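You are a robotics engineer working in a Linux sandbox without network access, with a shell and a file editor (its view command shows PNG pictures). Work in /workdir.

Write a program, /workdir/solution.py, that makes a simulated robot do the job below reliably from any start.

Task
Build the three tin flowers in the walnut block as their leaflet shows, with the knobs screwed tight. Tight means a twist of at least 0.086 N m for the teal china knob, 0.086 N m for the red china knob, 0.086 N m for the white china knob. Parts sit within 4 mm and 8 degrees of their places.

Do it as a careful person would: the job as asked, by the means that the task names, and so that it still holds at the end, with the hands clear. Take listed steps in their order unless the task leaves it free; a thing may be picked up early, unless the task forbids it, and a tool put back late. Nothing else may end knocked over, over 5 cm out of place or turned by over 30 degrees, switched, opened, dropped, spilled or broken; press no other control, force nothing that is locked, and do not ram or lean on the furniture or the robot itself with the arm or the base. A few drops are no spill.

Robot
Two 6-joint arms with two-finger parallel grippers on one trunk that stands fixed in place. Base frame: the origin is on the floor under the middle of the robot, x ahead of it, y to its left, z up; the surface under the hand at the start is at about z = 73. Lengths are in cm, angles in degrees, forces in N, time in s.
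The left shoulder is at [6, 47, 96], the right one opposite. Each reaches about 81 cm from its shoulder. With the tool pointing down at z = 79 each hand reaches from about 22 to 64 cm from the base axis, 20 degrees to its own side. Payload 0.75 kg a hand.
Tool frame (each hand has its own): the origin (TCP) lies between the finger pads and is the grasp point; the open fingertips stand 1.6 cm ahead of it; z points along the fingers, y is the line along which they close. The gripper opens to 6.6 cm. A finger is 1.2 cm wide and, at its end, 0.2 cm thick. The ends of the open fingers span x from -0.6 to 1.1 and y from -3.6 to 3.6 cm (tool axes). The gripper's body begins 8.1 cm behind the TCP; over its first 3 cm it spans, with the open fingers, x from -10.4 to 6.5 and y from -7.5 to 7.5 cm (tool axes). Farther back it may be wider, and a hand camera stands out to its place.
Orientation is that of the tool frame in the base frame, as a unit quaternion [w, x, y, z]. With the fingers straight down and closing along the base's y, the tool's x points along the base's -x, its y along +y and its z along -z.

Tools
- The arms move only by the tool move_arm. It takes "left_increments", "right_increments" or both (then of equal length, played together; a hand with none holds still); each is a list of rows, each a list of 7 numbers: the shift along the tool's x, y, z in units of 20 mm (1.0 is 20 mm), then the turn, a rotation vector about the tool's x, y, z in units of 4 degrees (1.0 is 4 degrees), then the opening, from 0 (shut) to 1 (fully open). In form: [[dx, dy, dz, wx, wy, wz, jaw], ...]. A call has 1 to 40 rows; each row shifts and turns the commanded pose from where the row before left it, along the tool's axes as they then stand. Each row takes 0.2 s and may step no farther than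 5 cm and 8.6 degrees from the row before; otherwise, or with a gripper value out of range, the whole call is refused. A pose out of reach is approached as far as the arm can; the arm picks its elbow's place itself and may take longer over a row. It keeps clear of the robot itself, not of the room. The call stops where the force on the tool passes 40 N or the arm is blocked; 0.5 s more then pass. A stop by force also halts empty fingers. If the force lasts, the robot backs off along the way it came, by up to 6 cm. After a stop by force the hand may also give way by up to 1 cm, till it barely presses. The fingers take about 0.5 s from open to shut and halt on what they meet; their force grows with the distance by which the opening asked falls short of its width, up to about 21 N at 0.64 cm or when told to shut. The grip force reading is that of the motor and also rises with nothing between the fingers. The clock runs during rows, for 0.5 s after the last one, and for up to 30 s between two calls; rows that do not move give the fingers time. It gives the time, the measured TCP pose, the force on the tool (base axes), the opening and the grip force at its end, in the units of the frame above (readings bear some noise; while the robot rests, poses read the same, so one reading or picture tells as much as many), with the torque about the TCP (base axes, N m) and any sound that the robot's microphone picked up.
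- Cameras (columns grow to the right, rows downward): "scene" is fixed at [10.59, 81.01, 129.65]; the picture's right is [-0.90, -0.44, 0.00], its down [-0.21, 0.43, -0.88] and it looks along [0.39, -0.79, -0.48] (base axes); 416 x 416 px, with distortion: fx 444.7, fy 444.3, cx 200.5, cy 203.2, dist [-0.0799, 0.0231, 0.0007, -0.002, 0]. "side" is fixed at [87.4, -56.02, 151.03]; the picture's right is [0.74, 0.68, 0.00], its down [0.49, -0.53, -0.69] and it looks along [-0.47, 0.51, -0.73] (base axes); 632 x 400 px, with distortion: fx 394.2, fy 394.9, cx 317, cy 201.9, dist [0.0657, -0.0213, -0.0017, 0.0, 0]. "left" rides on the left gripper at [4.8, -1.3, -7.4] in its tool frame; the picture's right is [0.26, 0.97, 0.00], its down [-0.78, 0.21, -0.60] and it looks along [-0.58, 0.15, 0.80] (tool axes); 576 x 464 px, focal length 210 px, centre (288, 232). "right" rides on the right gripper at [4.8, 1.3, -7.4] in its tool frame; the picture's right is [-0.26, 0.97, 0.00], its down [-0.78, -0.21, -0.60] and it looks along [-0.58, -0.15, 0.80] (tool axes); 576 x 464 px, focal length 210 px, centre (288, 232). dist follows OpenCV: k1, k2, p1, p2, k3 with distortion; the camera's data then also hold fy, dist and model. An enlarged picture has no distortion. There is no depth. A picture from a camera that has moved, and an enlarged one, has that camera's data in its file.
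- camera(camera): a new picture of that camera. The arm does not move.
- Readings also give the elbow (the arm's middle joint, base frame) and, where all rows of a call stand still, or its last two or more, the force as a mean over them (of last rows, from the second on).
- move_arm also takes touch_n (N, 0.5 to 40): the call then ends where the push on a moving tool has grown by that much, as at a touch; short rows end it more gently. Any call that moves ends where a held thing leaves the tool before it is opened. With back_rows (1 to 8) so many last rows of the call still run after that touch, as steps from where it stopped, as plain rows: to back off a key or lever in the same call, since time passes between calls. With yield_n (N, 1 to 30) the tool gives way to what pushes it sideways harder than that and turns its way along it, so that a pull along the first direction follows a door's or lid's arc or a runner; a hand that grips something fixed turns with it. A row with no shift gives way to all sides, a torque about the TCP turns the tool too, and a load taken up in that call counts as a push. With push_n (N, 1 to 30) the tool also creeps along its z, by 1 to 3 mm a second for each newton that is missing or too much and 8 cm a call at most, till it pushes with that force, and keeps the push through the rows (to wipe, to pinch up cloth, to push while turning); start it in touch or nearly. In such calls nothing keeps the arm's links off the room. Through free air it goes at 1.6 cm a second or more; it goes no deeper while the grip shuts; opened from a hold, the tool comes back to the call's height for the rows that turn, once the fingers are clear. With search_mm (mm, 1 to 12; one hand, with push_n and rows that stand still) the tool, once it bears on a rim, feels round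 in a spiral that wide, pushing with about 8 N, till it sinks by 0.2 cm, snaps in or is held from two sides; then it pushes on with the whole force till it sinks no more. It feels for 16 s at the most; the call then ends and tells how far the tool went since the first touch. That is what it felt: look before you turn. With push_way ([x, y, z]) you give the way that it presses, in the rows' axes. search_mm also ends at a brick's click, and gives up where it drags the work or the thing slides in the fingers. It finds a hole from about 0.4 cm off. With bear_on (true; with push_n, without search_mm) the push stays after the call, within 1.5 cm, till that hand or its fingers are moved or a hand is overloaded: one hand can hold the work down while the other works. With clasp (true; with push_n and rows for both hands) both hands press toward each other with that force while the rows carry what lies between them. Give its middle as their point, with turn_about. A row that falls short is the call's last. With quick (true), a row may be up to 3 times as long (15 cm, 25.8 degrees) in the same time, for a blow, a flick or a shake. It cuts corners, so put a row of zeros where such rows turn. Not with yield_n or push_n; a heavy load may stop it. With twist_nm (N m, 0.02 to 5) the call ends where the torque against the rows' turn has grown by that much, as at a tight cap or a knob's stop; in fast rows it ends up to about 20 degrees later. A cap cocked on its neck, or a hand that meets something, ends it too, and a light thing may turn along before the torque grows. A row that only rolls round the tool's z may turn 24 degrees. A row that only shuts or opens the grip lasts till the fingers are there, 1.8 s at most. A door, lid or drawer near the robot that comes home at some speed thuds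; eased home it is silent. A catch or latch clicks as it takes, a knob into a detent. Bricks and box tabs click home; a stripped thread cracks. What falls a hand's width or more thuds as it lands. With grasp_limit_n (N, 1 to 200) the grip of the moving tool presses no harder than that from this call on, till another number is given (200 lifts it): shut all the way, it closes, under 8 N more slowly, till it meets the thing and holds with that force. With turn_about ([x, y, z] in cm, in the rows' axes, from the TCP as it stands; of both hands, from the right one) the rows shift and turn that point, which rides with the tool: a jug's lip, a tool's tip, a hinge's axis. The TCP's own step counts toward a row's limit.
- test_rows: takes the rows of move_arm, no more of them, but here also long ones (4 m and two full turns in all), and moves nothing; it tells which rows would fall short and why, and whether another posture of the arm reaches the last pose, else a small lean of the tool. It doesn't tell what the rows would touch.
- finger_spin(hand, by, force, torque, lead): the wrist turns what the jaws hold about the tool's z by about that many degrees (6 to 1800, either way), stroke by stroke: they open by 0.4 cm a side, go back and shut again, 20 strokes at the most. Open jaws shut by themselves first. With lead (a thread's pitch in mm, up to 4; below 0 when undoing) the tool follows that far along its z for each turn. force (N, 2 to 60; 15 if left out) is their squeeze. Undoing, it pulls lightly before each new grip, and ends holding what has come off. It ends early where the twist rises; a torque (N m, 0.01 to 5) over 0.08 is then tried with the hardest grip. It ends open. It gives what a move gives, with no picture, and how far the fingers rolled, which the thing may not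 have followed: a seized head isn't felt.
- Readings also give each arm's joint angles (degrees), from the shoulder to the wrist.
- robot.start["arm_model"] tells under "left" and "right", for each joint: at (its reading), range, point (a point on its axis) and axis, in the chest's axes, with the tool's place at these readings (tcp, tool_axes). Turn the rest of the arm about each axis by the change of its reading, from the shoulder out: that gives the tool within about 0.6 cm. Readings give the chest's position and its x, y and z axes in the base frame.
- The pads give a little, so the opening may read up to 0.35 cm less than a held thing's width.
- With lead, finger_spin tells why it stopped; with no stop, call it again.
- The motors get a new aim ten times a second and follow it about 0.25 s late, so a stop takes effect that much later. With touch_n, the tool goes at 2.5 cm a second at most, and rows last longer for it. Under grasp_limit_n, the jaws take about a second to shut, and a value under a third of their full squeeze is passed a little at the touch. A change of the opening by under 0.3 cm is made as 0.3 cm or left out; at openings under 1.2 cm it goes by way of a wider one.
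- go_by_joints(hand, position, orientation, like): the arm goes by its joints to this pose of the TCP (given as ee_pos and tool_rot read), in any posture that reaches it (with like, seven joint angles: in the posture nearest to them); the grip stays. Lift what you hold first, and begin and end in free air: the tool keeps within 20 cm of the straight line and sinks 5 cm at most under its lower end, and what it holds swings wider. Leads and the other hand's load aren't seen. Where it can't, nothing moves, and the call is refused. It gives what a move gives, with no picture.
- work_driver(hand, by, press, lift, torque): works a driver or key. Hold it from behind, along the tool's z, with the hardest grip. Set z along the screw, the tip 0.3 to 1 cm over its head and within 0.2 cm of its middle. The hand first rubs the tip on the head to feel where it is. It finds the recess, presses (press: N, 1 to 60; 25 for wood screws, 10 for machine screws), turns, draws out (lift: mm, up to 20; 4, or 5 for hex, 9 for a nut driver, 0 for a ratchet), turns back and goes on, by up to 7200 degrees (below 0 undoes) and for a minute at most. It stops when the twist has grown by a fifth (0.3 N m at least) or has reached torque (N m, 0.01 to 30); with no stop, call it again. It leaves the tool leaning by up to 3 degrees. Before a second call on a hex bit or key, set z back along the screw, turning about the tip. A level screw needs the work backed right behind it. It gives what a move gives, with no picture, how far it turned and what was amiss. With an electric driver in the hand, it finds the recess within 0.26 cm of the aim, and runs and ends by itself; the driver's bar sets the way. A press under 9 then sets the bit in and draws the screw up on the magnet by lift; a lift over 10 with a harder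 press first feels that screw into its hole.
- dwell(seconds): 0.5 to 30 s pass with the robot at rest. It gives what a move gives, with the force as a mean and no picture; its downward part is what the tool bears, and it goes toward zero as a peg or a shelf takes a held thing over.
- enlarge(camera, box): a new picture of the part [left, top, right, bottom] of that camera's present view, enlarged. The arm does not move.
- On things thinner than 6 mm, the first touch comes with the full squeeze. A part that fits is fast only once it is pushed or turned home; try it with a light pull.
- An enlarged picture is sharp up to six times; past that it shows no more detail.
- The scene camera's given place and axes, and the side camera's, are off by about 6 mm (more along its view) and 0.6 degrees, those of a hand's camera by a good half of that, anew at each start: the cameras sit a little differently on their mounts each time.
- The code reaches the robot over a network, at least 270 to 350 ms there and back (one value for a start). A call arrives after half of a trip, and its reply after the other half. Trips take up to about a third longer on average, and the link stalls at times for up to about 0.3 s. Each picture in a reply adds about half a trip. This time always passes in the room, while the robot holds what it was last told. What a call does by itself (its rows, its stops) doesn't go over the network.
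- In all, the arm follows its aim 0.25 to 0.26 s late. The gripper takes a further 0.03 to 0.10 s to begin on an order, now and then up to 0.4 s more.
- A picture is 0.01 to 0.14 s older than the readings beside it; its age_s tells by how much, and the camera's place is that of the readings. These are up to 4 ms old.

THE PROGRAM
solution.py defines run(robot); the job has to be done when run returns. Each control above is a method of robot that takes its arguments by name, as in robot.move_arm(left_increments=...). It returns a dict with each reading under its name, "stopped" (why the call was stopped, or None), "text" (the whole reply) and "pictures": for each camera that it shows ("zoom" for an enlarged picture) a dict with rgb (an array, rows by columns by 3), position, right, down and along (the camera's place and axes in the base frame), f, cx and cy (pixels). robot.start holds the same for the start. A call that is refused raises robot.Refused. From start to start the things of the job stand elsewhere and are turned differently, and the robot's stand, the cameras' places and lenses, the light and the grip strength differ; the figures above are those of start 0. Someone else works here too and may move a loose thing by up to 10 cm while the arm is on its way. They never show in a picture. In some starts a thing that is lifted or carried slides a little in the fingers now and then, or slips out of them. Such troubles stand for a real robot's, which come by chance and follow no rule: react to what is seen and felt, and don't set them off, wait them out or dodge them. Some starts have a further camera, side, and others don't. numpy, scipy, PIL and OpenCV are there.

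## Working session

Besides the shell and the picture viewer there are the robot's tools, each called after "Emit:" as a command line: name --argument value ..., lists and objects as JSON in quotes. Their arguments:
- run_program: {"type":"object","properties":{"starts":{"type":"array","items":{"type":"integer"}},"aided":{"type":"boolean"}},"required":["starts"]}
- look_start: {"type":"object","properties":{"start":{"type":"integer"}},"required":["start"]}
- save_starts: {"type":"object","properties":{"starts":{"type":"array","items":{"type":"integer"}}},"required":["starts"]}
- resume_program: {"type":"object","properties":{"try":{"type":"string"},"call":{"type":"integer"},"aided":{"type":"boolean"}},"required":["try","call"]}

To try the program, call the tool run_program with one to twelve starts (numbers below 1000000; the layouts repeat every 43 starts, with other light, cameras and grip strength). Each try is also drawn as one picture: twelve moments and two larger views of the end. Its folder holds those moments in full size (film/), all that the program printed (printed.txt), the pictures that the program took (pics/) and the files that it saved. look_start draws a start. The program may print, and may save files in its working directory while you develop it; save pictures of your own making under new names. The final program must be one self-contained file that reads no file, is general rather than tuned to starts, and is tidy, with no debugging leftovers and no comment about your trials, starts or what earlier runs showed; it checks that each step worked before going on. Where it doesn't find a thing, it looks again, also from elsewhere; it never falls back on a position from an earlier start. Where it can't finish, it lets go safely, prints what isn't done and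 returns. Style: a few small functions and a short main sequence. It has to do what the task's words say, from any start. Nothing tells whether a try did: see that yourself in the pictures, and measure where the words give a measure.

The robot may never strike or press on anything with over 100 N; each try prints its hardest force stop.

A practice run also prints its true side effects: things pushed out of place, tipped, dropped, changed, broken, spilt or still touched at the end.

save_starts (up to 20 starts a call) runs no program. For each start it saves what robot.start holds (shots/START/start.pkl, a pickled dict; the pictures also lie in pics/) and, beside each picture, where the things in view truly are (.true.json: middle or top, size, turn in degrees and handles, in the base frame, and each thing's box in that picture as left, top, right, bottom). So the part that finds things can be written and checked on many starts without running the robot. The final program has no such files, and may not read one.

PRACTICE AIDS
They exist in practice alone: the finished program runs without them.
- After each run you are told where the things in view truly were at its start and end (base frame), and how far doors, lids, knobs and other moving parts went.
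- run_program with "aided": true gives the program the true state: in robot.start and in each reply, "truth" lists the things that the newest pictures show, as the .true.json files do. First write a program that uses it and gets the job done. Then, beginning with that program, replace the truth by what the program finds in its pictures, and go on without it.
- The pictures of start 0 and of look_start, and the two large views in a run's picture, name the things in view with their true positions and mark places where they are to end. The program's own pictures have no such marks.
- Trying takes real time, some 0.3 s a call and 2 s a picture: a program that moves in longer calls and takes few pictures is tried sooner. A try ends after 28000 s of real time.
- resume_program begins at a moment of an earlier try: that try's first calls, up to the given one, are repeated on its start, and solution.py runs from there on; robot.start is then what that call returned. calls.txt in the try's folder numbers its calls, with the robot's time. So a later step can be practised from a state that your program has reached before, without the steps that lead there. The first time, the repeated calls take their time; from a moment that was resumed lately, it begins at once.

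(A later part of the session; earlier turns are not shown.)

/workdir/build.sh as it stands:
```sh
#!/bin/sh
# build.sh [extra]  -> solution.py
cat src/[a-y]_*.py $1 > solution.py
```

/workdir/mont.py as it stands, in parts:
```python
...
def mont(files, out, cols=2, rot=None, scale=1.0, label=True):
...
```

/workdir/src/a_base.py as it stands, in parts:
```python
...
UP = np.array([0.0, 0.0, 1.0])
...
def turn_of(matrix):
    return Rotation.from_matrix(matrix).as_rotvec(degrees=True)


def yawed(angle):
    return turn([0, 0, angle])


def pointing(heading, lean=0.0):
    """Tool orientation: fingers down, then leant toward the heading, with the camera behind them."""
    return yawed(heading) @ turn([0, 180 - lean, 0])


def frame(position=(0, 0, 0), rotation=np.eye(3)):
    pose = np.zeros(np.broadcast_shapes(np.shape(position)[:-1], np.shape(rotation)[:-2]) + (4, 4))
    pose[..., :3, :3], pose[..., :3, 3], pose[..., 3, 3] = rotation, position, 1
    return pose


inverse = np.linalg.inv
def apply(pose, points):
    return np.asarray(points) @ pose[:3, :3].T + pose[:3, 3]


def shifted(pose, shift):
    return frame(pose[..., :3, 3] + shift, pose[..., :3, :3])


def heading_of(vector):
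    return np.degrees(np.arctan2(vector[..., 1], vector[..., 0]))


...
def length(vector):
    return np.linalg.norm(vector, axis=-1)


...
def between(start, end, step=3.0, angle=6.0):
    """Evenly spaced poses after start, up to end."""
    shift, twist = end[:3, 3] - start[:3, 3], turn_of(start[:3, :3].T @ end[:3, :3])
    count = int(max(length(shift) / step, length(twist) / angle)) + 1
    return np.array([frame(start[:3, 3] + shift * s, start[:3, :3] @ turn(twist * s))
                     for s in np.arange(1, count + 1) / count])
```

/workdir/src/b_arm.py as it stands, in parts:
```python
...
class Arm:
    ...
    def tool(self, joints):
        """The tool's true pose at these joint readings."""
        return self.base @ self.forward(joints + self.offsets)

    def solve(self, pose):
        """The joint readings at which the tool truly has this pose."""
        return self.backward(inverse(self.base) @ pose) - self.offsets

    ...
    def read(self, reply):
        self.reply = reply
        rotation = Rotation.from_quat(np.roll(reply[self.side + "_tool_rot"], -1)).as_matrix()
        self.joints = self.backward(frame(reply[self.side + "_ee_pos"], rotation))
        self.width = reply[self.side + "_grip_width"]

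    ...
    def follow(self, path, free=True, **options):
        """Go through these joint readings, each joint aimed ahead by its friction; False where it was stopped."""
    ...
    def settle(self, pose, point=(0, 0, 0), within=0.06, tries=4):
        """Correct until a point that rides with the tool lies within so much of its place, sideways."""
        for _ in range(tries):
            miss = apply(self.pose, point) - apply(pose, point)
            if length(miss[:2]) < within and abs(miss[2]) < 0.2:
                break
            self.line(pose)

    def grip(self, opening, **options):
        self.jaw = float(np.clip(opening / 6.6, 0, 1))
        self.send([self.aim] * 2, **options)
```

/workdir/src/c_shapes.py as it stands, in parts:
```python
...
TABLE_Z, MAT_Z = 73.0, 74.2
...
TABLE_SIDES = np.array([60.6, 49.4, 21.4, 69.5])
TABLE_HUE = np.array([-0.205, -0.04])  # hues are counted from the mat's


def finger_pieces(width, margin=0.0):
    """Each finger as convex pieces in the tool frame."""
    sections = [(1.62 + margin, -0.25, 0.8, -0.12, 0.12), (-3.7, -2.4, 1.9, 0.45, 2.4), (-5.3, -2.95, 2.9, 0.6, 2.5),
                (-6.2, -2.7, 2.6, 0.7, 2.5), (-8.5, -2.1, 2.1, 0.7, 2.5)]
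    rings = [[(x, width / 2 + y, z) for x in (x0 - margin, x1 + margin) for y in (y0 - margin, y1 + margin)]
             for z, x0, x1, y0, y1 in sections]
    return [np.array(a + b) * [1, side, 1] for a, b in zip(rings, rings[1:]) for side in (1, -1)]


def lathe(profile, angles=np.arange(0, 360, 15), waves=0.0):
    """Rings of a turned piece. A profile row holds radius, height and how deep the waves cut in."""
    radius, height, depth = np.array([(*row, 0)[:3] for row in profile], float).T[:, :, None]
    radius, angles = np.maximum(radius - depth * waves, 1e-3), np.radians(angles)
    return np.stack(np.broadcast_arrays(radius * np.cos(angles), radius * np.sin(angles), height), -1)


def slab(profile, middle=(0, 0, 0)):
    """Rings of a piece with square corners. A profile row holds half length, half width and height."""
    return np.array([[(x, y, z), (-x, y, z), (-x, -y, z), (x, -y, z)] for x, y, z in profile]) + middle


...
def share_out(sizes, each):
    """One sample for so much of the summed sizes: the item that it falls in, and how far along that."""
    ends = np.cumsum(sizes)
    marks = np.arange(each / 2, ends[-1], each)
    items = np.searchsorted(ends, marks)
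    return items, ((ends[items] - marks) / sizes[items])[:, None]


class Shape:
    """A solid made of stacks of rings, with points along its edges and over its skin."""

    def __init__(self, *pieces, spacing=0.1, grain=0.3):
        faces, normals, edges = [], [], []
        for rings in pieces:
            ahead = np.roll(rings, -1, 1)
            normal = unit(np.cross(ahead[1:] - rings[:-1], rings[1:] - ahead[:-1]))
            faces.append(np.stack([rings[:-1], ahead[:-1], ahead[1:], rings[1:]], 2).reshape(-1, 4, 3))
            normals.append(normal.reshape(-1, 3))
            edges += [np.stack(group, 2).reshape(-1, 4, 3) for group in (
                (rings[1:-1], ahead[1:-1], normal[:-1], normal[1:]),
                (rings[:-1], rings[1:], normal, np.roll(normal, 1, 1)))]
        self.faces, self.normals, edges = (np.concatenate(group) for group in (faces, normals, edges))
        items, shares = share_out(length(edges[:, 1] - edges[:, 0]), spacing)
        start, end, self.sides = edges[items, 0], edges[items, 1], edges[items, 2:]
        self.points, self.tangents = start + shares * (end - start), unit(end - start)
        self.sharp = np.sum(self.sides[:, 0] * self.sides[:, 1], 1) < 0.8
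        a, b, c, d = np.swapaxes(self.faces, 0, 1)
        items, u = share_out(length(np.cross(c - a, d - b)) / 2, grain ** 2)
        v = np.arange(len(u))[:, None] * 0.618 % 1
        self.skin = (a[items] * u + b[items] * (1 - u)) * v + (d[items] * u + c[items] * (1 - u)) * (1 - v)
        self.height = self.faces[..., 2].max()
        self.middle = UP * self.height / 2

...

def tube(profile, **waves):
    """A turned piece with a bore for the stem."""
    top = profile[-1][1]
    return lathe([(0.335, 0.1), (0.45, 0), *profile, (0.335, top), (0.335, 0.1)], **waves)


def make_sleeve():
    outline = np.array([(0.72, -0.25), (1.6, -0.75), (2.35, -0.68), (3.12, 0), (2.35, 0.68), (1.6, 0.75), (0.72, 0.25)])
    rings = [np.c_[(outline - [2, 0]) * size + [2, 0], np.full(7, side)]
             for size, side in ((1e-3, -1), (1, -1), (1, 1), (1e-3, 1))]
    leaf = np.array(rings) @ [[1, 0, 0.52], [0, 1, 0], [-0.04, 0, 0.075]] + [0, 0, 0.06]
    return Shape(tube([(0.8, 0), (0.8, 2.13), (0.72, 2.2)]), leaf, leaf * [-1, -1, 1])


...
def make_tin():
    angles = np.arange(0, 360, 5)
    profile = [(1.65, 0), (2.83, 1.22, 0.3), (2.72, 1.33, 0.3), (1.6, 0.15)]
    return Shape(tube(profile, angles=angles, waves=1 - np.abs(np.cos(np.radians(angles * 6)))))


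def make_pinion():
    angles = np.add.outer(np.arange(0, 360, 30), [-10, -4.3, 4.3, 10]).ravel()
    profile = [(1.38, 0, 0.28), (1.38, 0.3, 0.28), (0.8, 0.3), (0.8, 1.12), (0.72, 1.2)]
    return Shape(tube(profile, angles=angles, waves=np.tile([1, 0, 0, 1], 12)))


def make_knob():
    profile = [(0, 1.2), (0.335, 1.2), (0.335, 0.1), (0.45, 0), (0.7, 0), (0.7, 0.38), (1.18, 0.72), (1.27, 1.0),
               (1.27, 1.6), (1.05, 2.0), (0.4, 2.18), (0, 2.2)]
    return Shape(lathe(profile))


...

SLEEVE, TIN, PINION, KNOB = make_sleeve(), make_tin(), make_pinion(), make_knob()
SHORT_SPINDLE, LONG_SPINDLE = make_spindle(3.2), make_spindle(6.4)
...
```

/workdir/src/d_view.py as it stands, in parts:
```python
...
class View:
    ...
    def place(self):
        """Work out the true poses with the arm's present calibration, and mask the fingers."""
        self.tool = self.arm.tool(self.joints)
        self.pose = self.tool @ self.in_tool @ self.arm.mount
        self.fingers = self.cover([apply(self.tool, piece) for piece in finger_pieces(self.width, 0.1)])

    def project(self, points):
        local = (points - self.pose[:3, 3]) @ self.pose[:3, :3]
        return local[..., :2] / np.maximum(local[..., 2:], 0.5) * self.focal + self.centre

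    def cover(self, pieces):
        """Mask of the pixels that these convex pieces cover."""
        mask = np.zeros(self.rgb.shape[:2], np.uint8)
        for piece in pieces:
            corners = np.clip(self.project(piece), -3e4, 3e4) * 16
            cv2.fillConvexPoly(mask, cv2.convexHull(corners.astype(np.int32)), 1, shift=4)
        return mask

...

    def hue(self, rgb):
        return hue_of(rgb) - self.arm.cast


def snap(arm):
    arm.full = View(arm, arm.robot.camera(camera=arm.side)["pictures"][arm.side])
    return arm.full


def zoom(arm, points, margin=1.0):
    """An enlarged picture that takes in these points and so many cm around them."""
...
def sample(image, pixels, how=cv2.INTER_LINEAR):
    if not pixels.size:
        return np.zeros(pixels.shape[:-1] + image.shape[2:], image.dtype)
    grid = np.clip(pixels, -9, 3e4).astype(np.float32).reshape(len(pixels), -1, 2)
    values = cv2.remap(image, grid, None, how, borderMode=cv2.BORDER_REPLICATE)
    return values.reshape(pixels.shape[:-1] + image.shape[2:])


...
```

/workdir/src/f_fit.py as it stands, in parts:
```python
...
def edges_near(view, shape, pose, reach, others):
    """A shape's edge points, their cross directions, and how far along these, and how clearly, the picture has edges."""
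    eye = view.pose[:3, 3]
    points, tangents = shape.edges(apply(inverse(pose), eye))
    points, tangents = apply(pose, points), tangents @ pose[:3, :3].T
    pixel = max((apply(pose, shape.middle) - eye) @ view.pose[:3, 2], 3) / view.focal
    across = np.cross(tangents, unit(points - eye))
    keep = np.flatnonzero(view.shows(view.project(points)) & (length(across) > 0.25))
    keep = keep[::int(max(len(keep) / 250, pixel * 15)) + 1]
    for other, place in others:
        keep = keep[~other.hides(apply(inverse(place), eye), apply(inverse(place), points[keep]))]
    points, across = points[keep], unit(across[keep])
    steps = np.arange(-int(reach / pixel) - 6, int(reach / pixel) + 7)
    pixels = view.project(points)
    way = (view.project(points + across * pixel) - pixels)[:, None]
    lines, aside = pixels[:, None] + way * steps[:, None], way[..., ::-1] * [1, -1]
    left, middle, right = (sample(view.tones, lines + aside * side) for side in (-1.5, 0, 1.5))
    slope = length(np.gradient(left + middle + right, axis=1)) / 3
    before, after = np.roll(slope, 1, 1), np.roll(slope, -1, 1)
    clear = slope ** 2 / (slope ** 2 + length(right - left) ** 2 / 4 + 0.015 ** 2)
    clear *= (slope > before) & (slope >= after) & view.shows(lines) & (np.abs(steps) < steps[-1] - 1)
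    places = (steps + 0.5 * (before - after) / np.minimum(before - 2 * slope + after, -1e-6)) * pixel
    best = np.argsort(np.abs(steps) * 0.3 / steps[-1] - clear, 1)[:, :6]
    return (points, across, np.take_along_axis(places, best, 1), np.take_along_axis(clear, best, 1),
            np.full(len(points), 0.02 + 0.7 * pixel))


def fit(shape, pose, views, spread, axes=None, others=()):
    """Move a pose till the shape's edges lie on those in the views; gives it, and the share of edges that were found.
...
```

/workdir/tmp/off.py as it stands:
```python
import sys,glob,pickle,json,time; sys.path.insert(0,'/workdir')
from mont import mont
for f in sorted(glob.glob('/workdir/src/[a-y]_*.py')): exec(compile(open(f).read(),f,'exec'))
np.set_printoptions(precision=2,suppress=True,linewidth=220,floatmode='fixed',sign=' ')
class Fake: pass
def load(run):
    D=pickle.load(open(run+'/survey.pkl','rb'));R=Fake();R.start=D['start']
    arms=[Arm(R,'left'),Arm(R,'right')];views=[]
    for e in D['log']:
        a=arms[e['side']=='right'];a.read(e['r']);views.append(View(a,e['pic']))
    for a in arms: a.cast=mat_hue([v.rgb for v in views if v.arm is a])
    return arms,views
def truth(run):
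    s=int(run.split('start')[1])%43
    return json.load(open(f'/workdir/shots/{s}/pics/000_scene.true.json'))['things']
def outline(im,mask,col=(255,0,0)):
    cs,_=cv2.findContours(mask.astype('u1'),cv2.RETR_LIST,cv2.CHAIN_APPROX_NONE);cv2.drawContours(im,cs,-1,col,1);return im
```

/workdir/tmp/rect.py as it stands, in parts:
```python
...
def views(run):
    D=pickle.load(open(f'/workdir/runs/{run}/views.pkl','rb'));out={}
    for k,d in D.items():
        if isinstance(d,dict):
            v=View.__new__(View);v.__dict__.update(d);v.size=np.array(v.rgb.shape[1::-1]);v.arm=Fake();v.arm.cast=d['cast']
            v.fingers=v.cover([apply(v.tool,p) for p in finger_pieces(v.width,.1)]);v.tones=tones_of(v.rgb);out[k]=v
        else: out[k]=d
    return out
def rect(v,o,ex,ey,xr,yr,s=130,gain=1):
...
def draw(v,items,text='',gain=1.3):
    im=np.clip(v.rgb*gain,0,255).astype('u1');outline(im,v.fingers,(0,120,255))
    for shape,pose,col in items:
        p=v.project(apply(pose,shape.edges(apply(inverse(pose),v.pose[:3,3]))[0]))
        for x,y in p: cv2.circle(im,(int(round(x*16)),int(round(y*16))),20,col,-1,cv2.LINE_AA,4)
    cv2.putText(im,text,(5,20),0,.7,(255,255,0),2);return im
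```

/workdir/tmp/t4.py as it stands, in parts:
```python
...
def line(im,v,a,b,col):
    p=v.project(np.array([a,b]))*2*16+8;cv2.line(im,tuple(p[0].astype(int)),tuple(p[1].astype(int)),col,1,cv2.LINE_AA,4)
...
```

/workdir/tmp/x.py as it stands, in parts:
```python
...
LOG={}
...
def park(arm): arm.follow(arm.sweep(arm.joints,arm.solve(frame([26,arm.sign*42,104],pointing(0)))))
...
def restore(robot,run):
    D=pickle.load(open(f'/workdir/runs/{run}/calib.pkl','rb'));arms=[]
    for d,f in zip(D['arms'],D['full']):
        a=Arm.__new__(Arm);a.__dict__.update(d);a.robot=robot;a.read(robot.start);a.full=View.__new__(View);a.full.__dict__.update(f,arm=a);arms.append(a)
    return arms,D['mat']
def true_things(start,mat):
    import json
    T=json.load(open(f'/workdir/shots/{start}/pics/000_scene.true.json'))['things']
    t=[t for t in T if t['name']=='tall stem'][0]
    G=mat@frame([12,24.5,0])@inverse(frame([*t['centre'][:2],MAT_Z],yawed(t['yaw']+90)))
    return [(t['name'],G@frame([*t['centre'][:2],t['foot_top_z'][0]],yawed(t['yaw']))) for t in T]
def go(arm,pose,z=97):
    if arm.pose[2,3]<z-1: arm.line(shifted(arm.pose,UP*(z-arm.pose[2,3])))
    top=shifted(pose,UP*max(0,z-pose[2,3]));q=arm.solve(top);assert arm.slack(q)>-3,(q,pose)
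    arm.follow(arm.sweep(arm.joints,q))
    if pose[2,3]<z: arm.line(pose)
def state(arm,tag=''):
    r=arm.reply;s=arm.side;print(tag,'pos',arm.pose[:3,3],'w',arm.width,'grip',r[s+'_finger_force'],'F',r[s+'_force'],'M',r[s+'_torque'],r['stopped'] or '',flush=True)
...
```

View /workdir/tmp/a.png

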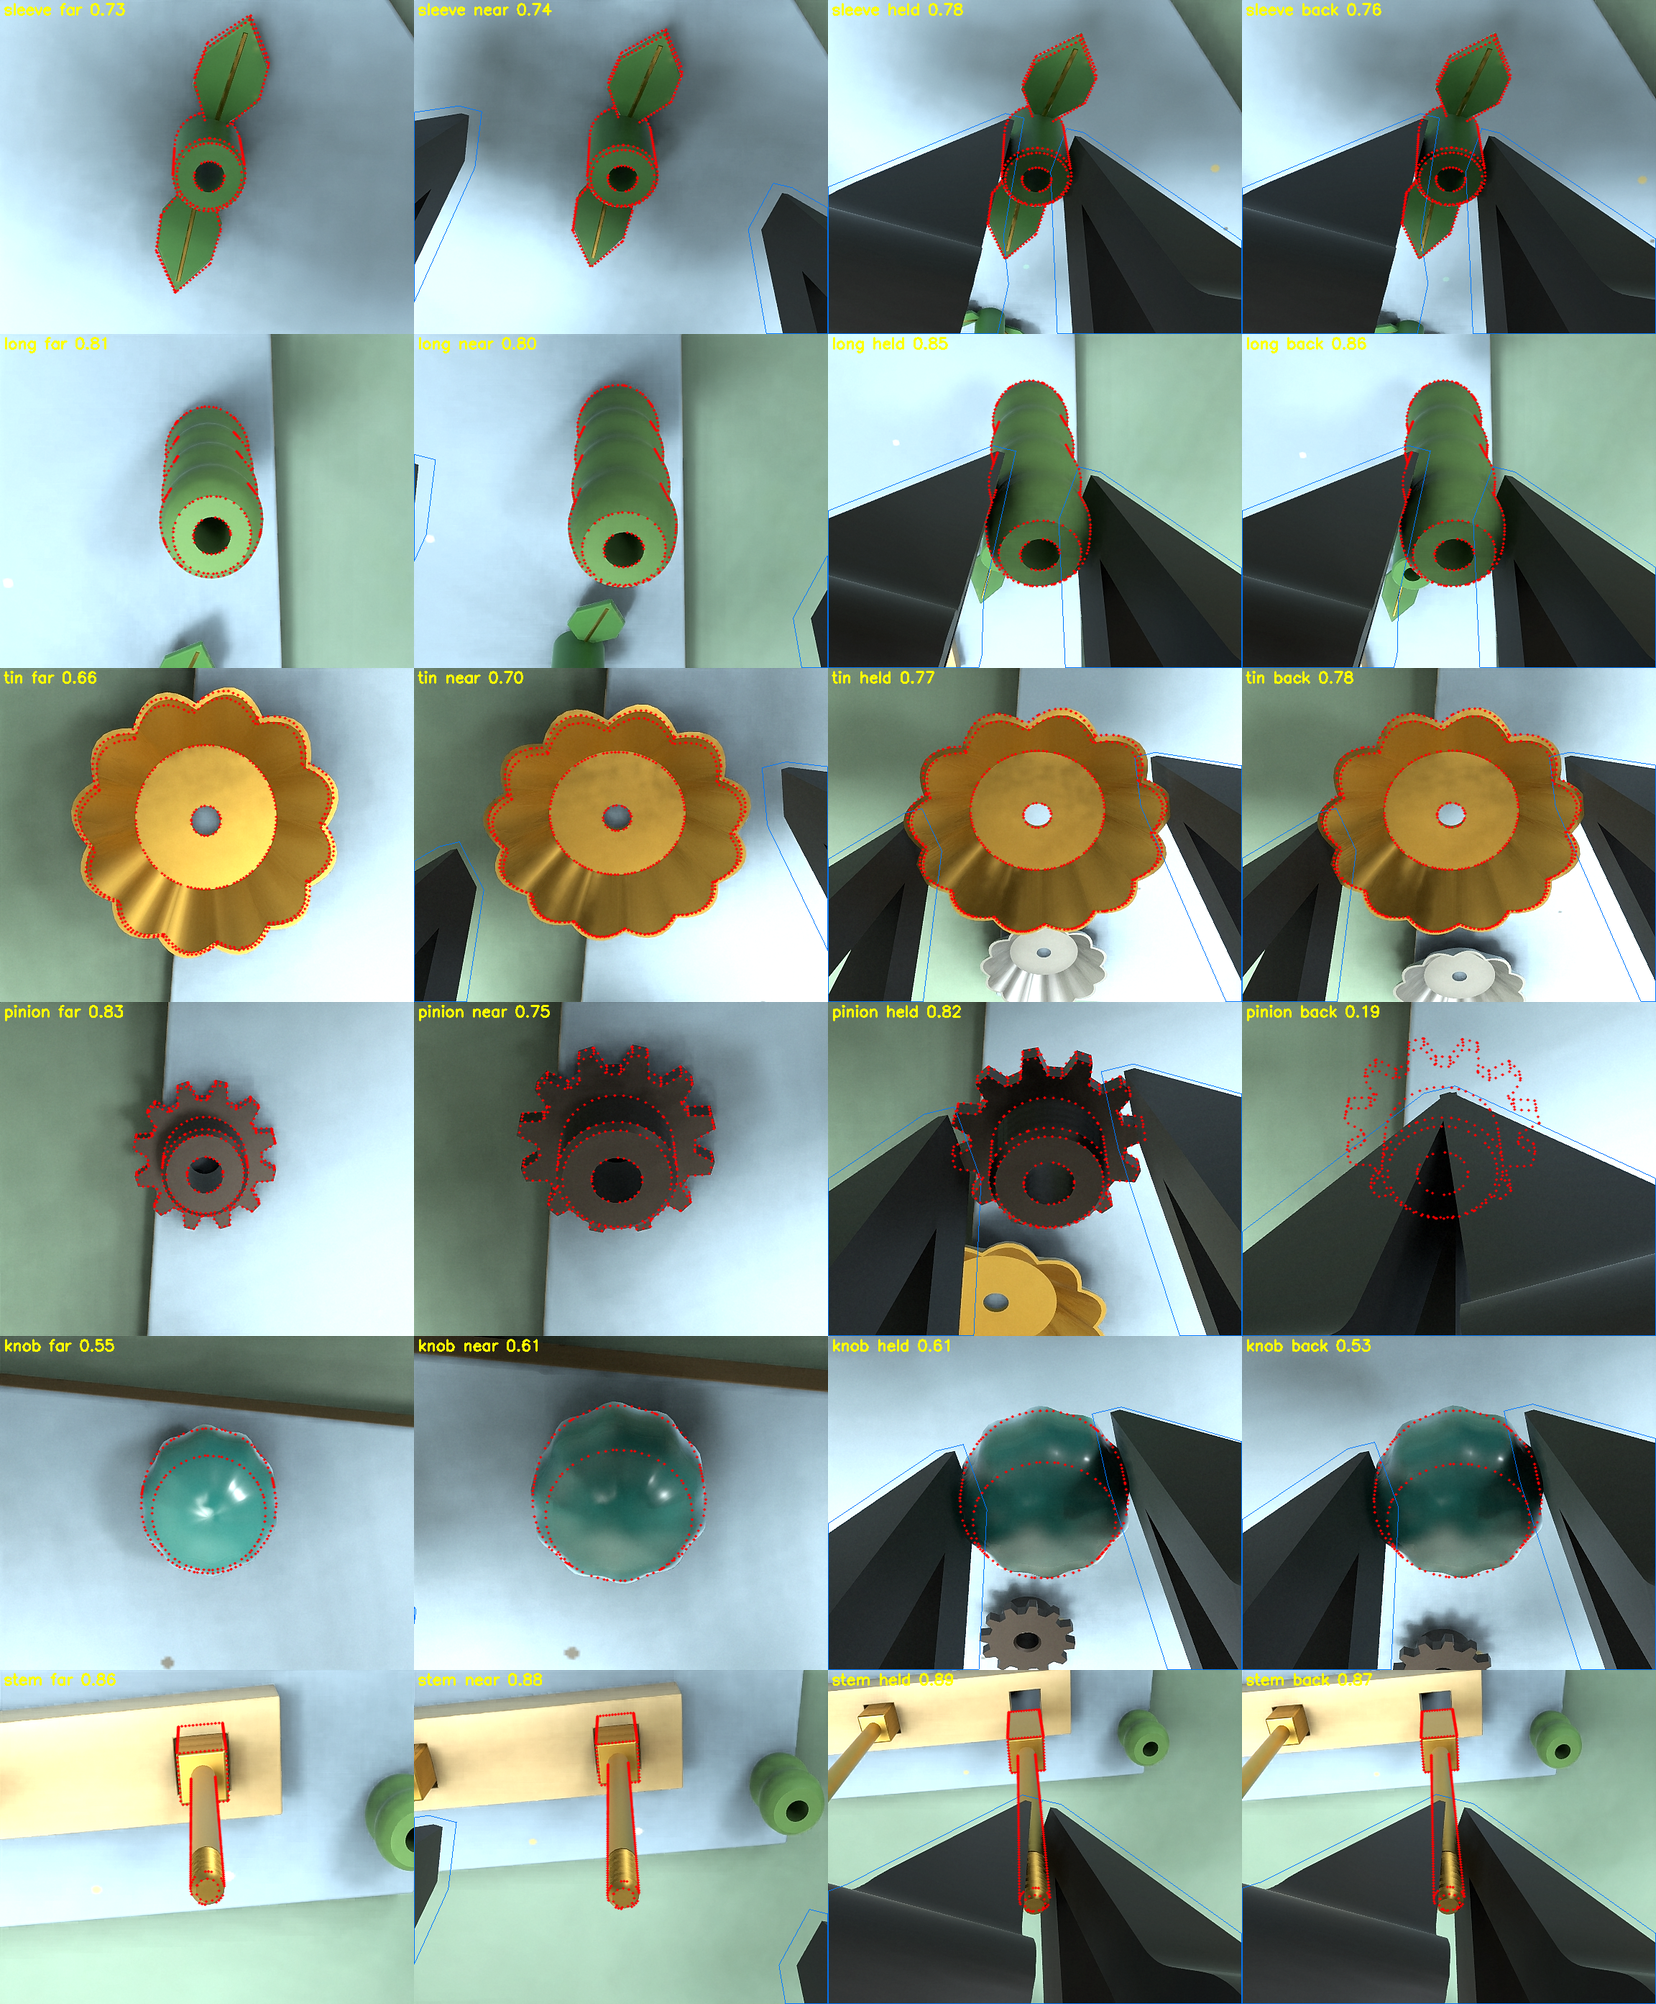

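```bash
cd /workdir && cd tmp && rm a.png && cat > t6.py <<'E'
from rect import *
V=views('011_start3');V.update(views('012_start3'))
ims=[]
def wire(v,gain=3,tool=None,width=None):
    im=np.clip(v.rgb*float(gain),0,255).astype('u1')
    for p in finger_pieces(v.width if width is None else width):
        q=v.project(apply(v.tool if tool is None else tool,p))
        for a,b in ((0,1),(1,3),(3,2),(2,0),(0,4),(1,5),(2,6),(3,7)): cv2.line(im,tuple(q[a].round().astype(int)),tuple(q[b].round().astype(int)),(255,0,0) if a==0 and b==4 or a==2 and b==6 else (0,120,255),1,cv2.LINE_AA)
    return im
for k in('stem_held','knob_held','pinion_back'): ims.append(wire(V[k]))
for k,w in(('knob_side0',2.48),('knob_side1',2.48),('knob_side2',2.48),('pinion_side0',0),('pinion_side1',0),('stem_side2',.48)): ims.append(wire(V[k],2,V[k].holder,w))
mont(ims,'a.png',3,scale=1)
E
python3 t6.py
```

```text
(no output)
```

View /workdir/tmp/a.png

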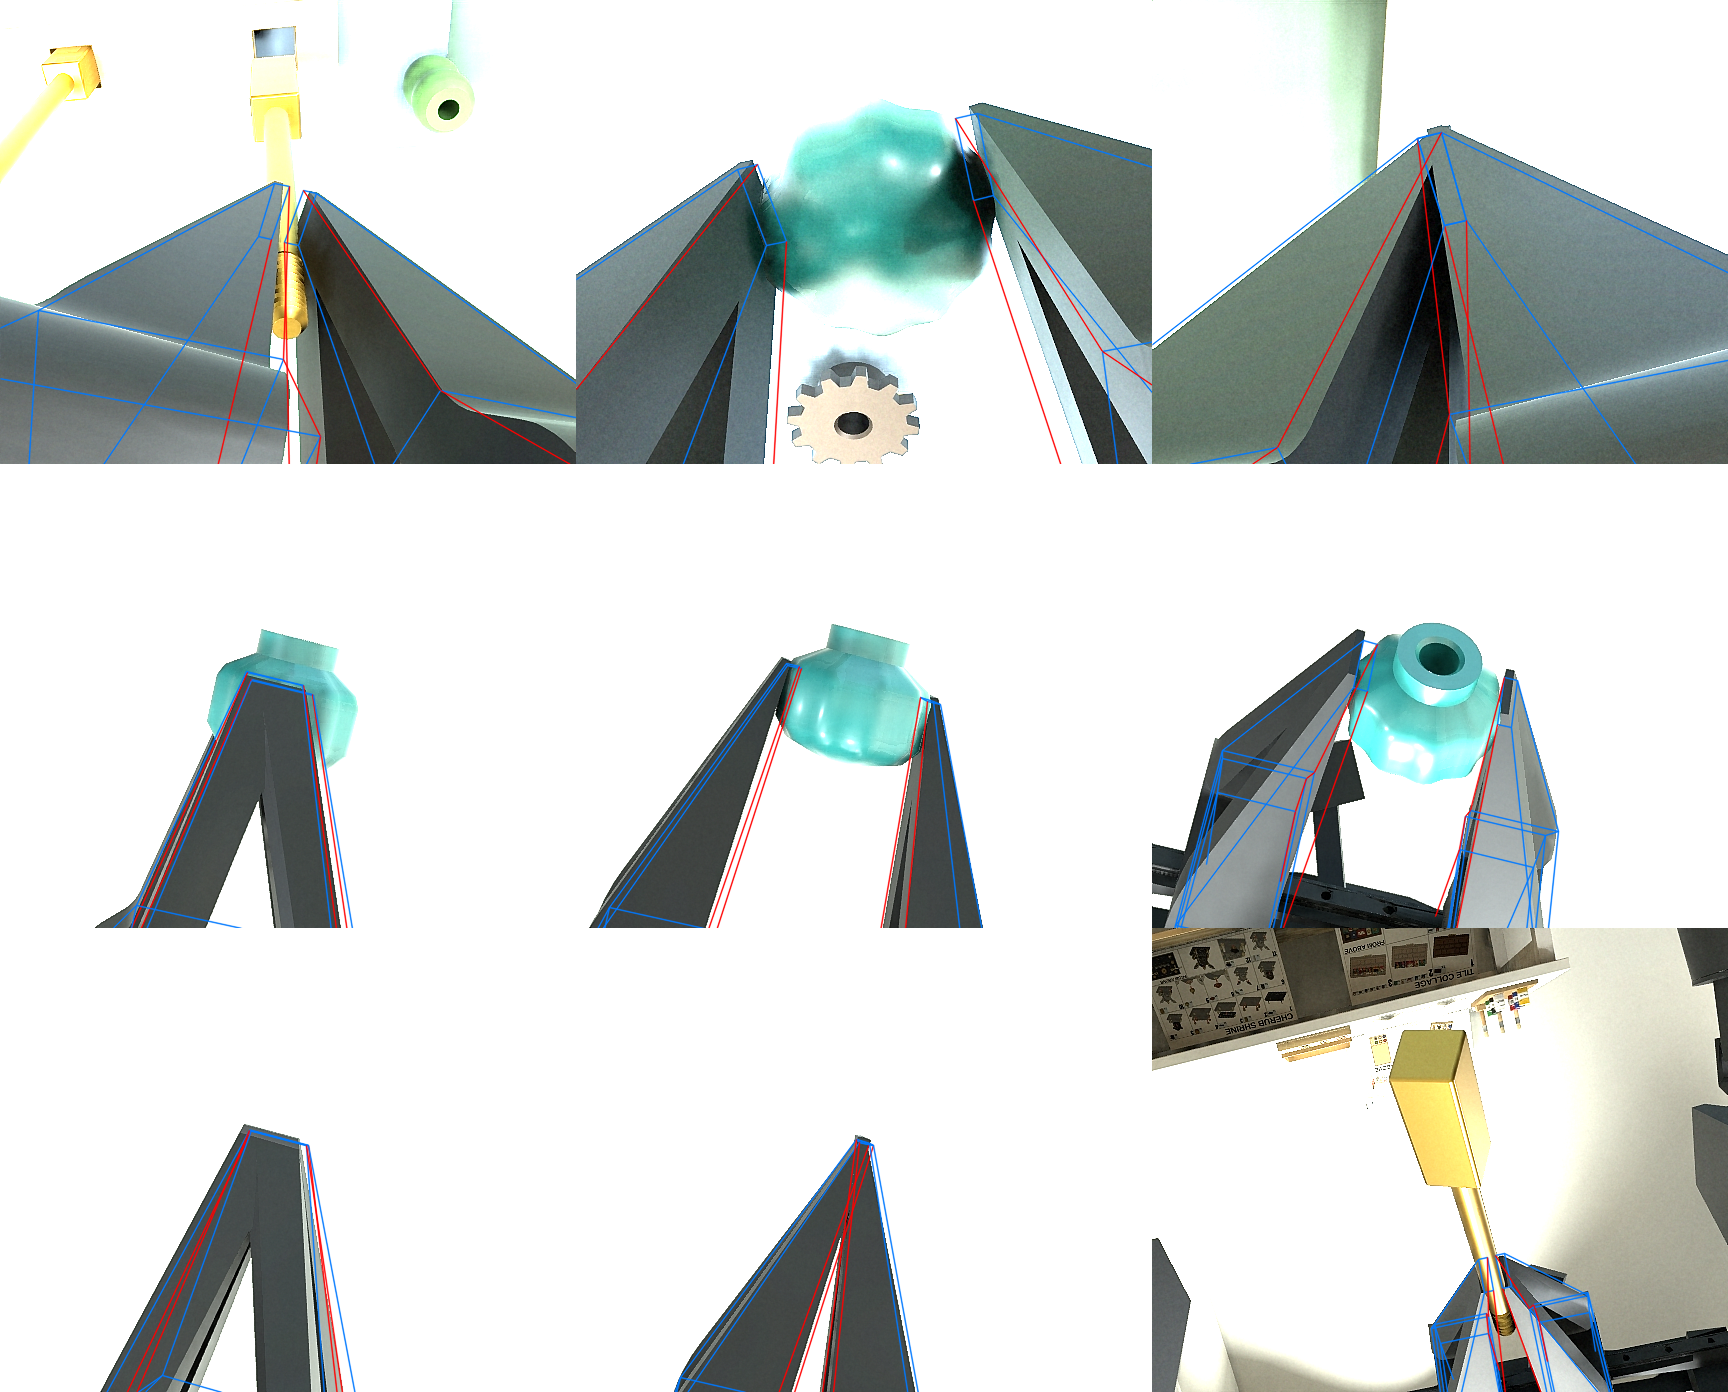

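```bash
cd /workdir && python3 - <<'E'
s=open('src/c_shapes.py').read()
a=s.index('def finger_pieces');b=s.index('def lathe')
s=s[:a]+'''# Sections of the gripper in the tool frame: z, then from and to in x and in y (a finger's from its opening).
FINGER = np.array([(-8.5, -2.1, 2.1, 0.9, 2.5), (-6.2, -2.7, 2.6, 0.9, 2.5), (-5.3, -2.95, 2.9, 0.85, 2.55),
                   (-3.7, -2.35, 1.85, 0.62, 2.4), (1.67, -0.27, 0.8, -0.03, 0.13)])


'''+s[b:]
s=s.replace("TABLE_HUE = np.array([-0.205, -0.04])  # hues are counted from the mat's\n\n\n","TABLE_HUE = np.array([-0.205, -0.04])  # hues are counted from the mat's\n\n")
s=s.replace('''def tube(''','''def make_finger(side):
    rings = np.array([[(x1, y1, z), (x0, y1, z), (x0, y0, z), (x1, y0, z)] for z, x0, x1, y0, y1 in FINGER])
    return Shape((rings * [1, side, 1])[:, ::side], grain=0.5)


def fingers_at(tool, width):
    return [(finger, tool @ frame([0, side * width / 2, 0])) for finger, side in zip(FINGERS, (1, -1))]


def tube(''')
s=s.replace("SLEEVE, TIN, PINION","FINGERS = make_finger(1), make_finger(-1)\nSLEEVE, TIN, PINION")
s=s.replace("        self.sharp = np.sum(self.sides[:, 0] * self.sides[:, 1], 1) < 0.8","        self.sharp = np.sum(self.sides[:, 0] * self.sides[:, 1], 1) < crease")
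s=s.replace("spacing=0.1, grain=0.3):","spacing=0.07, grain=0.3, crease=0.85):")
s=s.replace('''    profile = [(0, 1.2), (0.335, 1.2), (0.335, 0.1), (0.45, 0), (0.7, 0), (0.7, 0.38), (1.18, 0.72), (1.27, 1.0),
               (1.27, 1.6), (1.05, 2.0), (0.4, 2.18), (0, 2.2)]
    return Shape(lathe(profile))''','''    angles = np.arange(0, 360, 9)
    profile = [(0, 1.2), (0.335, 1.2), (0.335, 0), (0.7, 0), (0.7, 0.38), (1.22, 0.72, 0.08), (1.31, 1.0, 0.09),
               (1.31, 1.6, 0.09), (1.05, 2.0, 0.05), (0.4, 2.18), (0, 2.2)]
    return Shape(lathe(profile, angles, np.sin(np.radians(angles * 5)) ** 2), crease=0.55)''')
open('src/c_shapes.py','w').write(s)
s=open('src/d_view.py').read()
s=s.replace("self.fingers = self.cover([apply(self.tool, piece) for piece in finger_pieces(self.width, 0.1)])","self.fingers = cv2.dilate(self.cover(fingers_at(self.tool, self.width)), np.ones((9, 9)))")
a=s.index('    def cover(');b=s.index('    def hue(self')
s=s[:a]+'''    def cover(self, solids):
        """Mask of the pixels that these solids cover."""
        mask = np.zeros(self.rgb.shape[:2], np.uint8)
        for shape, pose in solids:
            for corners in np.clip(self.project(apply(pose, shape.faces)), -3e4, 3e4):
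                cv2.fillConvexPoly(mask, (corners * 16).astype(np.int32), 1, shift=4)
        return mask

    def takes_in(self, pixels):
        return np.all((pixels > 1) & (pixels < self.size - 2), -1)

    def shows(self, pixels):
        return self.takes_in(pixels) & (sample(self.fingers, pixels, cv2.INTER_NEAREST) == 0)

'''+s[b:]
open('src/d_view.py','w').write(s)
s=open('src/f_fit.py').read()
s=s.replace('''    keep = np.flatnonzero(view.shows(view.project(points)) & (length(across) > 0.25))
    keep = keep[::int(max(len(keep) / 250, pixel * 15)) + 1]
    for other, place in others:
''','''    sizes = length(across) * view.takes_in(view.project(points))
    keep = share_out(sizes, max(sizes.sum() / 250, pixel * 30, 1))[0]
    for other, place in fingers_at(view.tool, view.width - 0.1) + list(others):
''').replace("view.shows(lines)","view.takes_in(lines)")
open('src/f_fit.py','w').write(s)
s=open('src/c_shapes.py').read()
s=s.replace("np.arange(each / 2, ends[-1], each)","np.arange(each / 2, sizes.sum(), each)")
open('src/c_shapes.py','w').write(s)
s=open('tmp/rect.py').read()
s=s.replace("v.cover([apply(v.tool,p) for p in finger_pieces(v.width,.1)])","v.cover(fingers_at(v.tool,v.width))")
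open('tmp/rect.py','w').write(s)
E
cd tmp && cat > t7.py <<'E'
from rect import *
V=views('011_start3');V.update(views('012_start3'))
def tin(p):
    a=np.arange(0,360,3.75);return Shape(tube([(p[0],0),(p[1],p[2],p[3]),(p[4],p[5],p[3]),(p[6],p[7])],angles=a,waves=1-np.abs(np.cos(np.radians(a*6)))**p[8]))
def pinion(p):
    a=np.add.outer(np.arange(0,360,30),[-p[0]*10,-p[1]*10,p[1]*10,p[0]*10]).ravel();return Shape(tube([(p[2],0,p[3]),(p[2],p[4],p[3]),(p[5],p[4]),(p[5],p[6]),(p[7],1.2)],angles=a,waves=np.tile([1,0,0,1],12)))
def knob(p):
    a=np.arange(0,360,6);return Shape(lathe([(0,1.2),(.335,1.2),(.335,0),(.7,0),(.7,p[0]),(p[1],p[2],p[3]),(p[4],1,p[3]),(p[4],p[5],p[3]),(p[6],p[7],p[3]*.6),(.4,2.18),(0,2.2)],a,np.abs(np.sin(np.radians(a*5)))**p[8]),crease=.55)
def sleeve(p):
    o=np.array([(.72,-p[0]),(p[1],-p[2]),(p[3],-p[4]),(p[5],0),(p[3],p[4]),(p[1],p[2]),(.72,p[0])])
    r=[np.c_[(o-[2,0])*s+[2,0],np.full(7,d)] for s,d in((1e-3,-1),(1,-1),(1,1),(1e-3,1))];l=np.array(r)@[[1,0,p[6]],[0,1,0],[-.04,0,p[7]]]+[0,0,p[8]]
    return Shape(tube([(.8,0),(.8,2.13),(.72,2.2)]),l,l*[-1,-1,1])
for n,f,p in(('tin',tin,[1.65,2.85,1.22,.3,2.75,1.33,1.6,.15,1]),('pinion',pinion,[1,.43,1.38,.28,.3,.8,1.12,.72]),('knob',knob,[.38,1.22,.72,.09,1.31,1.6,1.05,2,1.5]),('sleeve',sleeve,[.25,1.6,.75,2.35,.68,3.12,.52,.075,.06])):
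    P=V[n+'_shut'].tool@V[n+'_rel'];p=np.array(p,float);jobs=[]
    for k in ('far','near','held','side0','side1','side2'):
        v=V[n+'_'+k]
        if n=='pinion' and 'side' in k: continue
        P0=P if k in('far','near') else getattr(v,'holder',v.tool)@V[n+'_rel']
        sp=[.1,.1,.03,.3,.3,8] if k in('far','near') else [.1,.1,.1,1.5,1.5,8]
        o=fingers_at(v.holder,dict(tin=5.44,knob=2.48,sleeve=1.48)[n]) if 'side' in k else []
        jobs.append([v,max((fit(f(p),P0@frame(rotation=yawed(a)),[v],sp,others=o) for a in ((0,12,24) if n!='sleeve' else (0,))),key=lambda r:r[1])[0],sp,o])
    def score(p):
        s=f(p);t=0
        for v,Q,sp,o in jobs:
            pts,ac,pl,cl,no=edges_near(v,s,Q,.1,o);t+=(cl/(1+(pl/.035)**2)).max(1).mean()
        return t/len(jobs)
    for it in range(5):
        best=score(p)
        for i in range(len(p)):
            for d in(.04,-.04,.015,-.015):
                q=p.copy();q[i]+=d*(5 if i==8 and n!='sleeve' else 1);s=score(q)
                if s>best+.001:best,p=s,q
        for j in jobs: j[1],q=fit(f(p),j[1],[j[0]],np.array(j[2])*.5,others=j[3])
    print(n,best,p.round(3).tolist())
E
python3 t7.py
```

```text
tin 0.8712804223581578 [1.65, 2.89, 1.315, 0.29, 2.78, 1.33, 1.6, 0.205, 1.125]
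pinion 0.8678435343881333 [0.96, 0.405, 1.395, 0.28, 0.3, 0.8, 1.12, 0.72]
knob 0.8472469176837066 [0.38, 1.22, 0.72, 0.09, 1.31, 1.685, 1.05, 2.015, 1.575]
sleeve 0.787706862313994 [0.21, 1.49, 0.75, 2.27, 0.68, 3.135, 0.52, 0.075, 0.06]
```

```bash
cd /workdir && python3 - <<'E'
s=open('src/c_shapes.py').read()
s=s.replace("[(0.72, -0.25), (1.6, -0.75), (2.35, -0.68), (3.12, 0), (2.35, 0.68), (1.6, 0.75), (0.72, 0.25)]","[(0.72, -0.2), (1.5, -0.75), (2.28, -0.68), (3.13, 0), (2.28, 0.68), (1.5, 0.75), (0.72, 0.2)]")
s=s.replace("[(1.65, 0), (2.83, 1.22, 0.3), (2.72, 1.33, 0.3), (1.6, 0.15)]","[(1.65, 0), (2.88, 1.3, 0.29), (2.78, 1.33, 0.29), (1.6, 0.2)]")
s=s.replace("[-10, -4.3, 4.3, 10]","[-9.6, -4, 4, 9.6]").replace("(1.38, 0, 0.28), (1.38, 0.3, 0.28)","(1.39, 0, 0.28), (1.39, 0.3, 0.28)").replace("(1.31, 1.6, 0.09)","(1.31, 1.68, 0.09)")
s=s.replace('''FINGERS = make''','''def make_block():
    body = slab([(1e-3, 1e-3, 0), (11.2, 4.2, 0), (11.2, 4.2, 0.6), (10.8, 3.8, 0.6), (10.8, 3.8, 3.65), (10.65, 3.65, 3.8),
                 (1e-3, 1e-3, 3.8)])
    holes = [slab([(0.65, 0.65, 3.8), (0.64, 0.64, 3.8), (0.64, 0.64, 3.7)], (x, 0, 0)) for x in (-7.2, 0, 7.2)]
    return Shape(body, *holes, grain=0.6)


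BLOCK = make_block()
FINGERS = make''')
open('src/c_shapes.py','w').write(s)
E
cat > exp/drag.py <<'E'
def grab(arm,shape,P,height,head,lean=0,width=6.6,name='x',low=0):
    R=pointing(head,lean);g=frame(P[:3,3]+UP*height-R@[.27,0,1.2],R)
    arm.jaw=width/6.6;go(arm,shifted(g,UP*4))
    v=keep(name+'_near',zoom(arm,apply(P,shape.skin),.8));P,q=fit(shape,P,[v],[.3,.3,.02,.5,.5,8]);print(name,'fit',P[:3,3],heading_of(P[:3,0]),q)
    g=frame(P[:3,3]+UP*height-R@[.27,0,1.2],R);arm.line(shifted(g,UP*1.5));arm.line(g);arm.settle(g,[0,0,1]);state(arm,'at');print(' miss',arm.pose[:3,3]-g[:3,3]);arm.grip(0);arm.grip(0);state(arm,'shut');rel=inverse(arm.pose)@P
    arm.line(shifted(g,UP*4));v=keep(name+'_held',zoom(arm,apply(arm.pose@rel,shape.skin),.8))
    Q,q=fit(shape,arm.pose@rel,[v],[.15,.1,.1,1.5,2,5],arm.pose@frame([.27,0,1.2]));D=inverse(arm.pose@rel)@Q;print(name,'held',q,D[:3,3],turn_of(D[:3,:3]))
    return inverse(arm.pose)@Q
def run(robot):
    arms,mat=restore(robot,'011_start3');T=true_things(3,mat);L,R=arms;B=T[0][1];LOG['B']=B
    rel=grab(R,PINION,T[5][1],.9,50,0,3.2,'pinion')
    g=frame([33,-24,MAT_Z+.05])@frame(rotation=(R.pose@rel)[:3,:3])@inverse(rel);go(R,g,85);state(R,'down');R.grip(3);R.line(shifted(g,UP*10));park(R)
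    for k,(x,y,z,h,l) in enumerate(((46,7.2,81,-40,10),(42,0,84,-30,25),(36,10,84,-30,50),(48,14,82,-90,45))):
        go(L,frame([x,y,z],pointing(h,l)),90);keep(f'block{k}',zoom(L,apply(B,BLOCK.skin),0));keep(f'hole{k}',zoom(L,apply(B,[[-7.2,0,3.8]]),2))
        v=LOG[f'block{k}']
    L.grip(0);Rr=pointing(-50,15);tip=np.array([.27,0,1.67])
    go(L,frame(B[:3,3]+UP*8-Rr@tip,Rr),90);v=keep('blockn',zoom(L,apply(B,BLOCK.skin),0));B,q=fit(BLOCK,B,[v],[.3,.3,.02,.1,.1,1]);print('block',B[:3,3],heading_of(B[:3,0]),q)
    g=frame(B[:3,3]+UP*3.8-Rr@tip,Rr);L.line(shifted(g,UP*.8));L.settle(shifted(g,UP*.8),tip)
    for d in(.3,0,-.3,-.6,-.9):
        L.follow(L.solve(shifted(g,UP*d))[None],free=False);state(L,f'd {d}');print('  tip',apply(L.pose,tip)-B[:3,3])
    keep('in',zoom(L,apply(B,[[0,0,3.8]]),2));last=shifted(g,UP*-.9)
    for i in range(4):
        n=shifted(last,[-3.5,0,0]);L.follow(L.solve(between(last,n,.6)),free=False);last=n;state(L,'drag');print('  tip',apply(L.pose,tip))
    keep('out',zoom(L,apply(L.pose,[tip]),2));L.line(shifted(L.pose,UP*10));keep('end',snap(L))
E
cat exp/common.py exp/drag.py > tmp/x.py; ./build.sh tmp/x.py
```

```text
(no output)
```

Emit:
resume_program --try "011_start3" --call 38

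```text
start 3: the program ran to its end; ended at 183 s after 57 calls; force stops 0; side effects: none; picture: runs/013_start3/film.png
truly, at the start (base frame, cm): walnut block middle [47.5, 0.0, 76.1], turned -90.0 degrees; middle stem middle [56.0, 31.0, 79.7], turned -90.0 degrees; leaf sleeve middle [43.0, 20.5, 75.3], turned 106.0 degrees; short green spindle middle [57.9, 36.3, 75.8], turned 104.0 degrees; copper tart tin middle [57.2, -20.4, 74.8], turned -151.0 degrees; dark pinion middle [35.9, -3.1, 74.8], turned -168.0 degrees; tall stem middle [56.0, 24.5, 81.3], turned -90.0 degrees; leaf sleeve middle [40.4, 33.7, 75.3], turned 157.0 degrees; long green spindle middle [33.3, 35.4, 77.4], turned -15.0 degrees; silver tart tin middle [56.7, -34.9, 74.8], turned -32.0 degrees; dark pinion middle [59.4, -11.1, 74.8], turned 89.0 degrees; short stem middle [56.0, 18.0, 78.1], turned -90.0 degrees; leaf sleeve middle [32.5, 11.6, 75.3], turned 33.0 degrees; brass tart tin middle [46.5, -36.5, 74.8], turned -95.0 degrees; dark pinion middle [38.5, -36.1, 74.8], turned 104.0 degrees; teal china knob middle [28.9, -10.9, 75.3], turned 10.0 degrees
truly, at the end (base frame, cm): walnut block middle [34.6, 0.2, 76.1], turned -100.0 degrees; middle stem middle [56.0, 31.0, 79.7], turned -90.0 degrees; leaf sleeve middle [43.0, 20.5, 75.3], turned 106.0 degrees; short green spindle middle [57.9, 36.3, 75.8], turned 104.0 degrees; copper tart tin middle [57.2, -20.4, 74.8], turned -151.0 degrees; dark pinion middle [33.0, -24.1, 74.8], turned -167.0 degrees; tall stem middle [56.0, 24.5, 81.3], turned -90.0 degrees; leaf sleeve middle [40.4, 33.7, 75.3], turned 157.0 degrees; long green spindle middle [33.3, 35.4, 77.4], turned -15.0 degrees; silver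 tart tin middle [56.7, -34.9, 74.8], turned -32.0 degrees; dark pinion middle [59.4, -11.1, 74.8], turned 89.0 degrees; short stem middle [56.0, 18.0, 78.1], turned -90.0 degrees; leaf sleeve middle [31.6, 11.8, 75.3], turned 36.0 degrees; brass tart tin middle [46.5, -36.5, 74.8], turned -95.0 degrees; dark pinion middle [38.5, -36.1, 74.8], turned 104.0 degrees; teal china knob middle [28.0, -11.3, 75.3], turned 25.0 degrees
pinion fit [35.92 -3.07 74.2 ] -159.23138140485582 0.834500741953375
at pos [36.05 -2.86 76.34] w 3.2 grip 0.0 F [-4.0, -4.8, -0.9] M [0.08, -0.15, 0.04] 
 miss [-0.04  0.    0.04]
shut pos [36.07 -2.83 76.37] w 1.48 grip 33.1 F [-2.3, -4.0, -0.5] M [0.08, -0.14, 0.0] 
pinion held 0.8619110696833193 [ 0.05 -0.08  0.06] [ 0.28 -0.19  0.24]
down pos [ 33.17 -23.93  76.32] w 1.48 grip 33.2 F [-5.4, -5.0, -2.3] M [0.17, -0.27, 0.06] 
block [47.59  0.08 74.2 ] -90.23729475853044 0.6090889568381375
d 0.3 pos [47.41  0.21 79.84] w 0.0 grip 25.5 F [0.4, 0.3, 0.7] M [0.24, 0.4, 0.01] 
  tip [-0.07 -0.    3.95]
d 0 pos [47.51  0.2  79.76] w 0.0 grip 26.1 F [-13.4, 15.0, -0.2] M [-0.27, -0.18, 0.03] 
  tip [ 0.03 -0.01  3.88]
d -0.3 pos [47.51  0.12 79.43] w 0.0 grip 25.9 F [-5.1, 5.0, 0.6] M [0.14, -0.01, -0.01] 
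  tip [ 0.03 -0.09  3.55]
d -0.6 pos [47.53  0.06 79.32] w 0.0 grip 25.8 F [-3.9, 3.9, 1.8] M [-0.34, -0.2, 0.03] 
  tip [ 0.06 -0.16  3.44]
d -0.9 pos [47.54  0.05 79.31] w 0.0 grip 25.6 F [-1.6, 2.7, 4.2] M [-0.11, -0.01, -0.01] 
  tip [ 0.07 -0.17  3.43]
drag pos [44.91  0.42 79.31] w 0.0 grip 25.8 F [-2.8, 8.7, 1.1] M [-0.2, -0.46, -0.03] 
  tip [45.06  0.27 77.63]
drag pos [41.4   0.36 79.35] w 0.0 grip 25.5 F [0.4, 6.6, 0.5] M [-0.37, -0.25, -0.06] 
  tip [41.55  0.21 77.67]
drag pos [37.95  0.21 79.38] w 0.0 grip 26.0 F [2.3, 1.7, 1.7] M [-0.18, -0.39, -0.04] 
  tip [38.1   0.05 77.7 ]
drag pos [34.6   0.18 79.49] w 0.0 grip 25.8 F [4.4, 3.3, 4.3] M [-0.17, -0.3, -0.11] 
  tip [34.75  0.02 77.81]
```

```bash
cd /workdir/tmp && rm a.png && cat > t8.py <<'E'
from rect import *
V=views('013_start3');ims=[]
B,q=fit(BLOCK,V['B'],[V[k] for k in('block0','block1','block2','block3','hole0','hole1')],[.3,.3,.05,.1,.1,1]);print(B[:3,3],q)
for k in('block1','block2','block3'): ims.append(draw(V[k],[(BLOCK,B,(255,0,0))],k,2))
for k in('hole0','hole1'): ims.append(cv2.resize(rect(V[k],apply(B,[-7.2,0,3.8]),B[:3,0],B[:3,1],(-1.24,1.24),(-1,1),232,2.5),(576,464)))
ims.append(draw(V['in'],[],'in',2.5))
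mont(ims,'a.png',3,scale=1)
E
python3 t8.py
```

```text
[ 47.54   0.19  74.25] 0.5541099620404306
```

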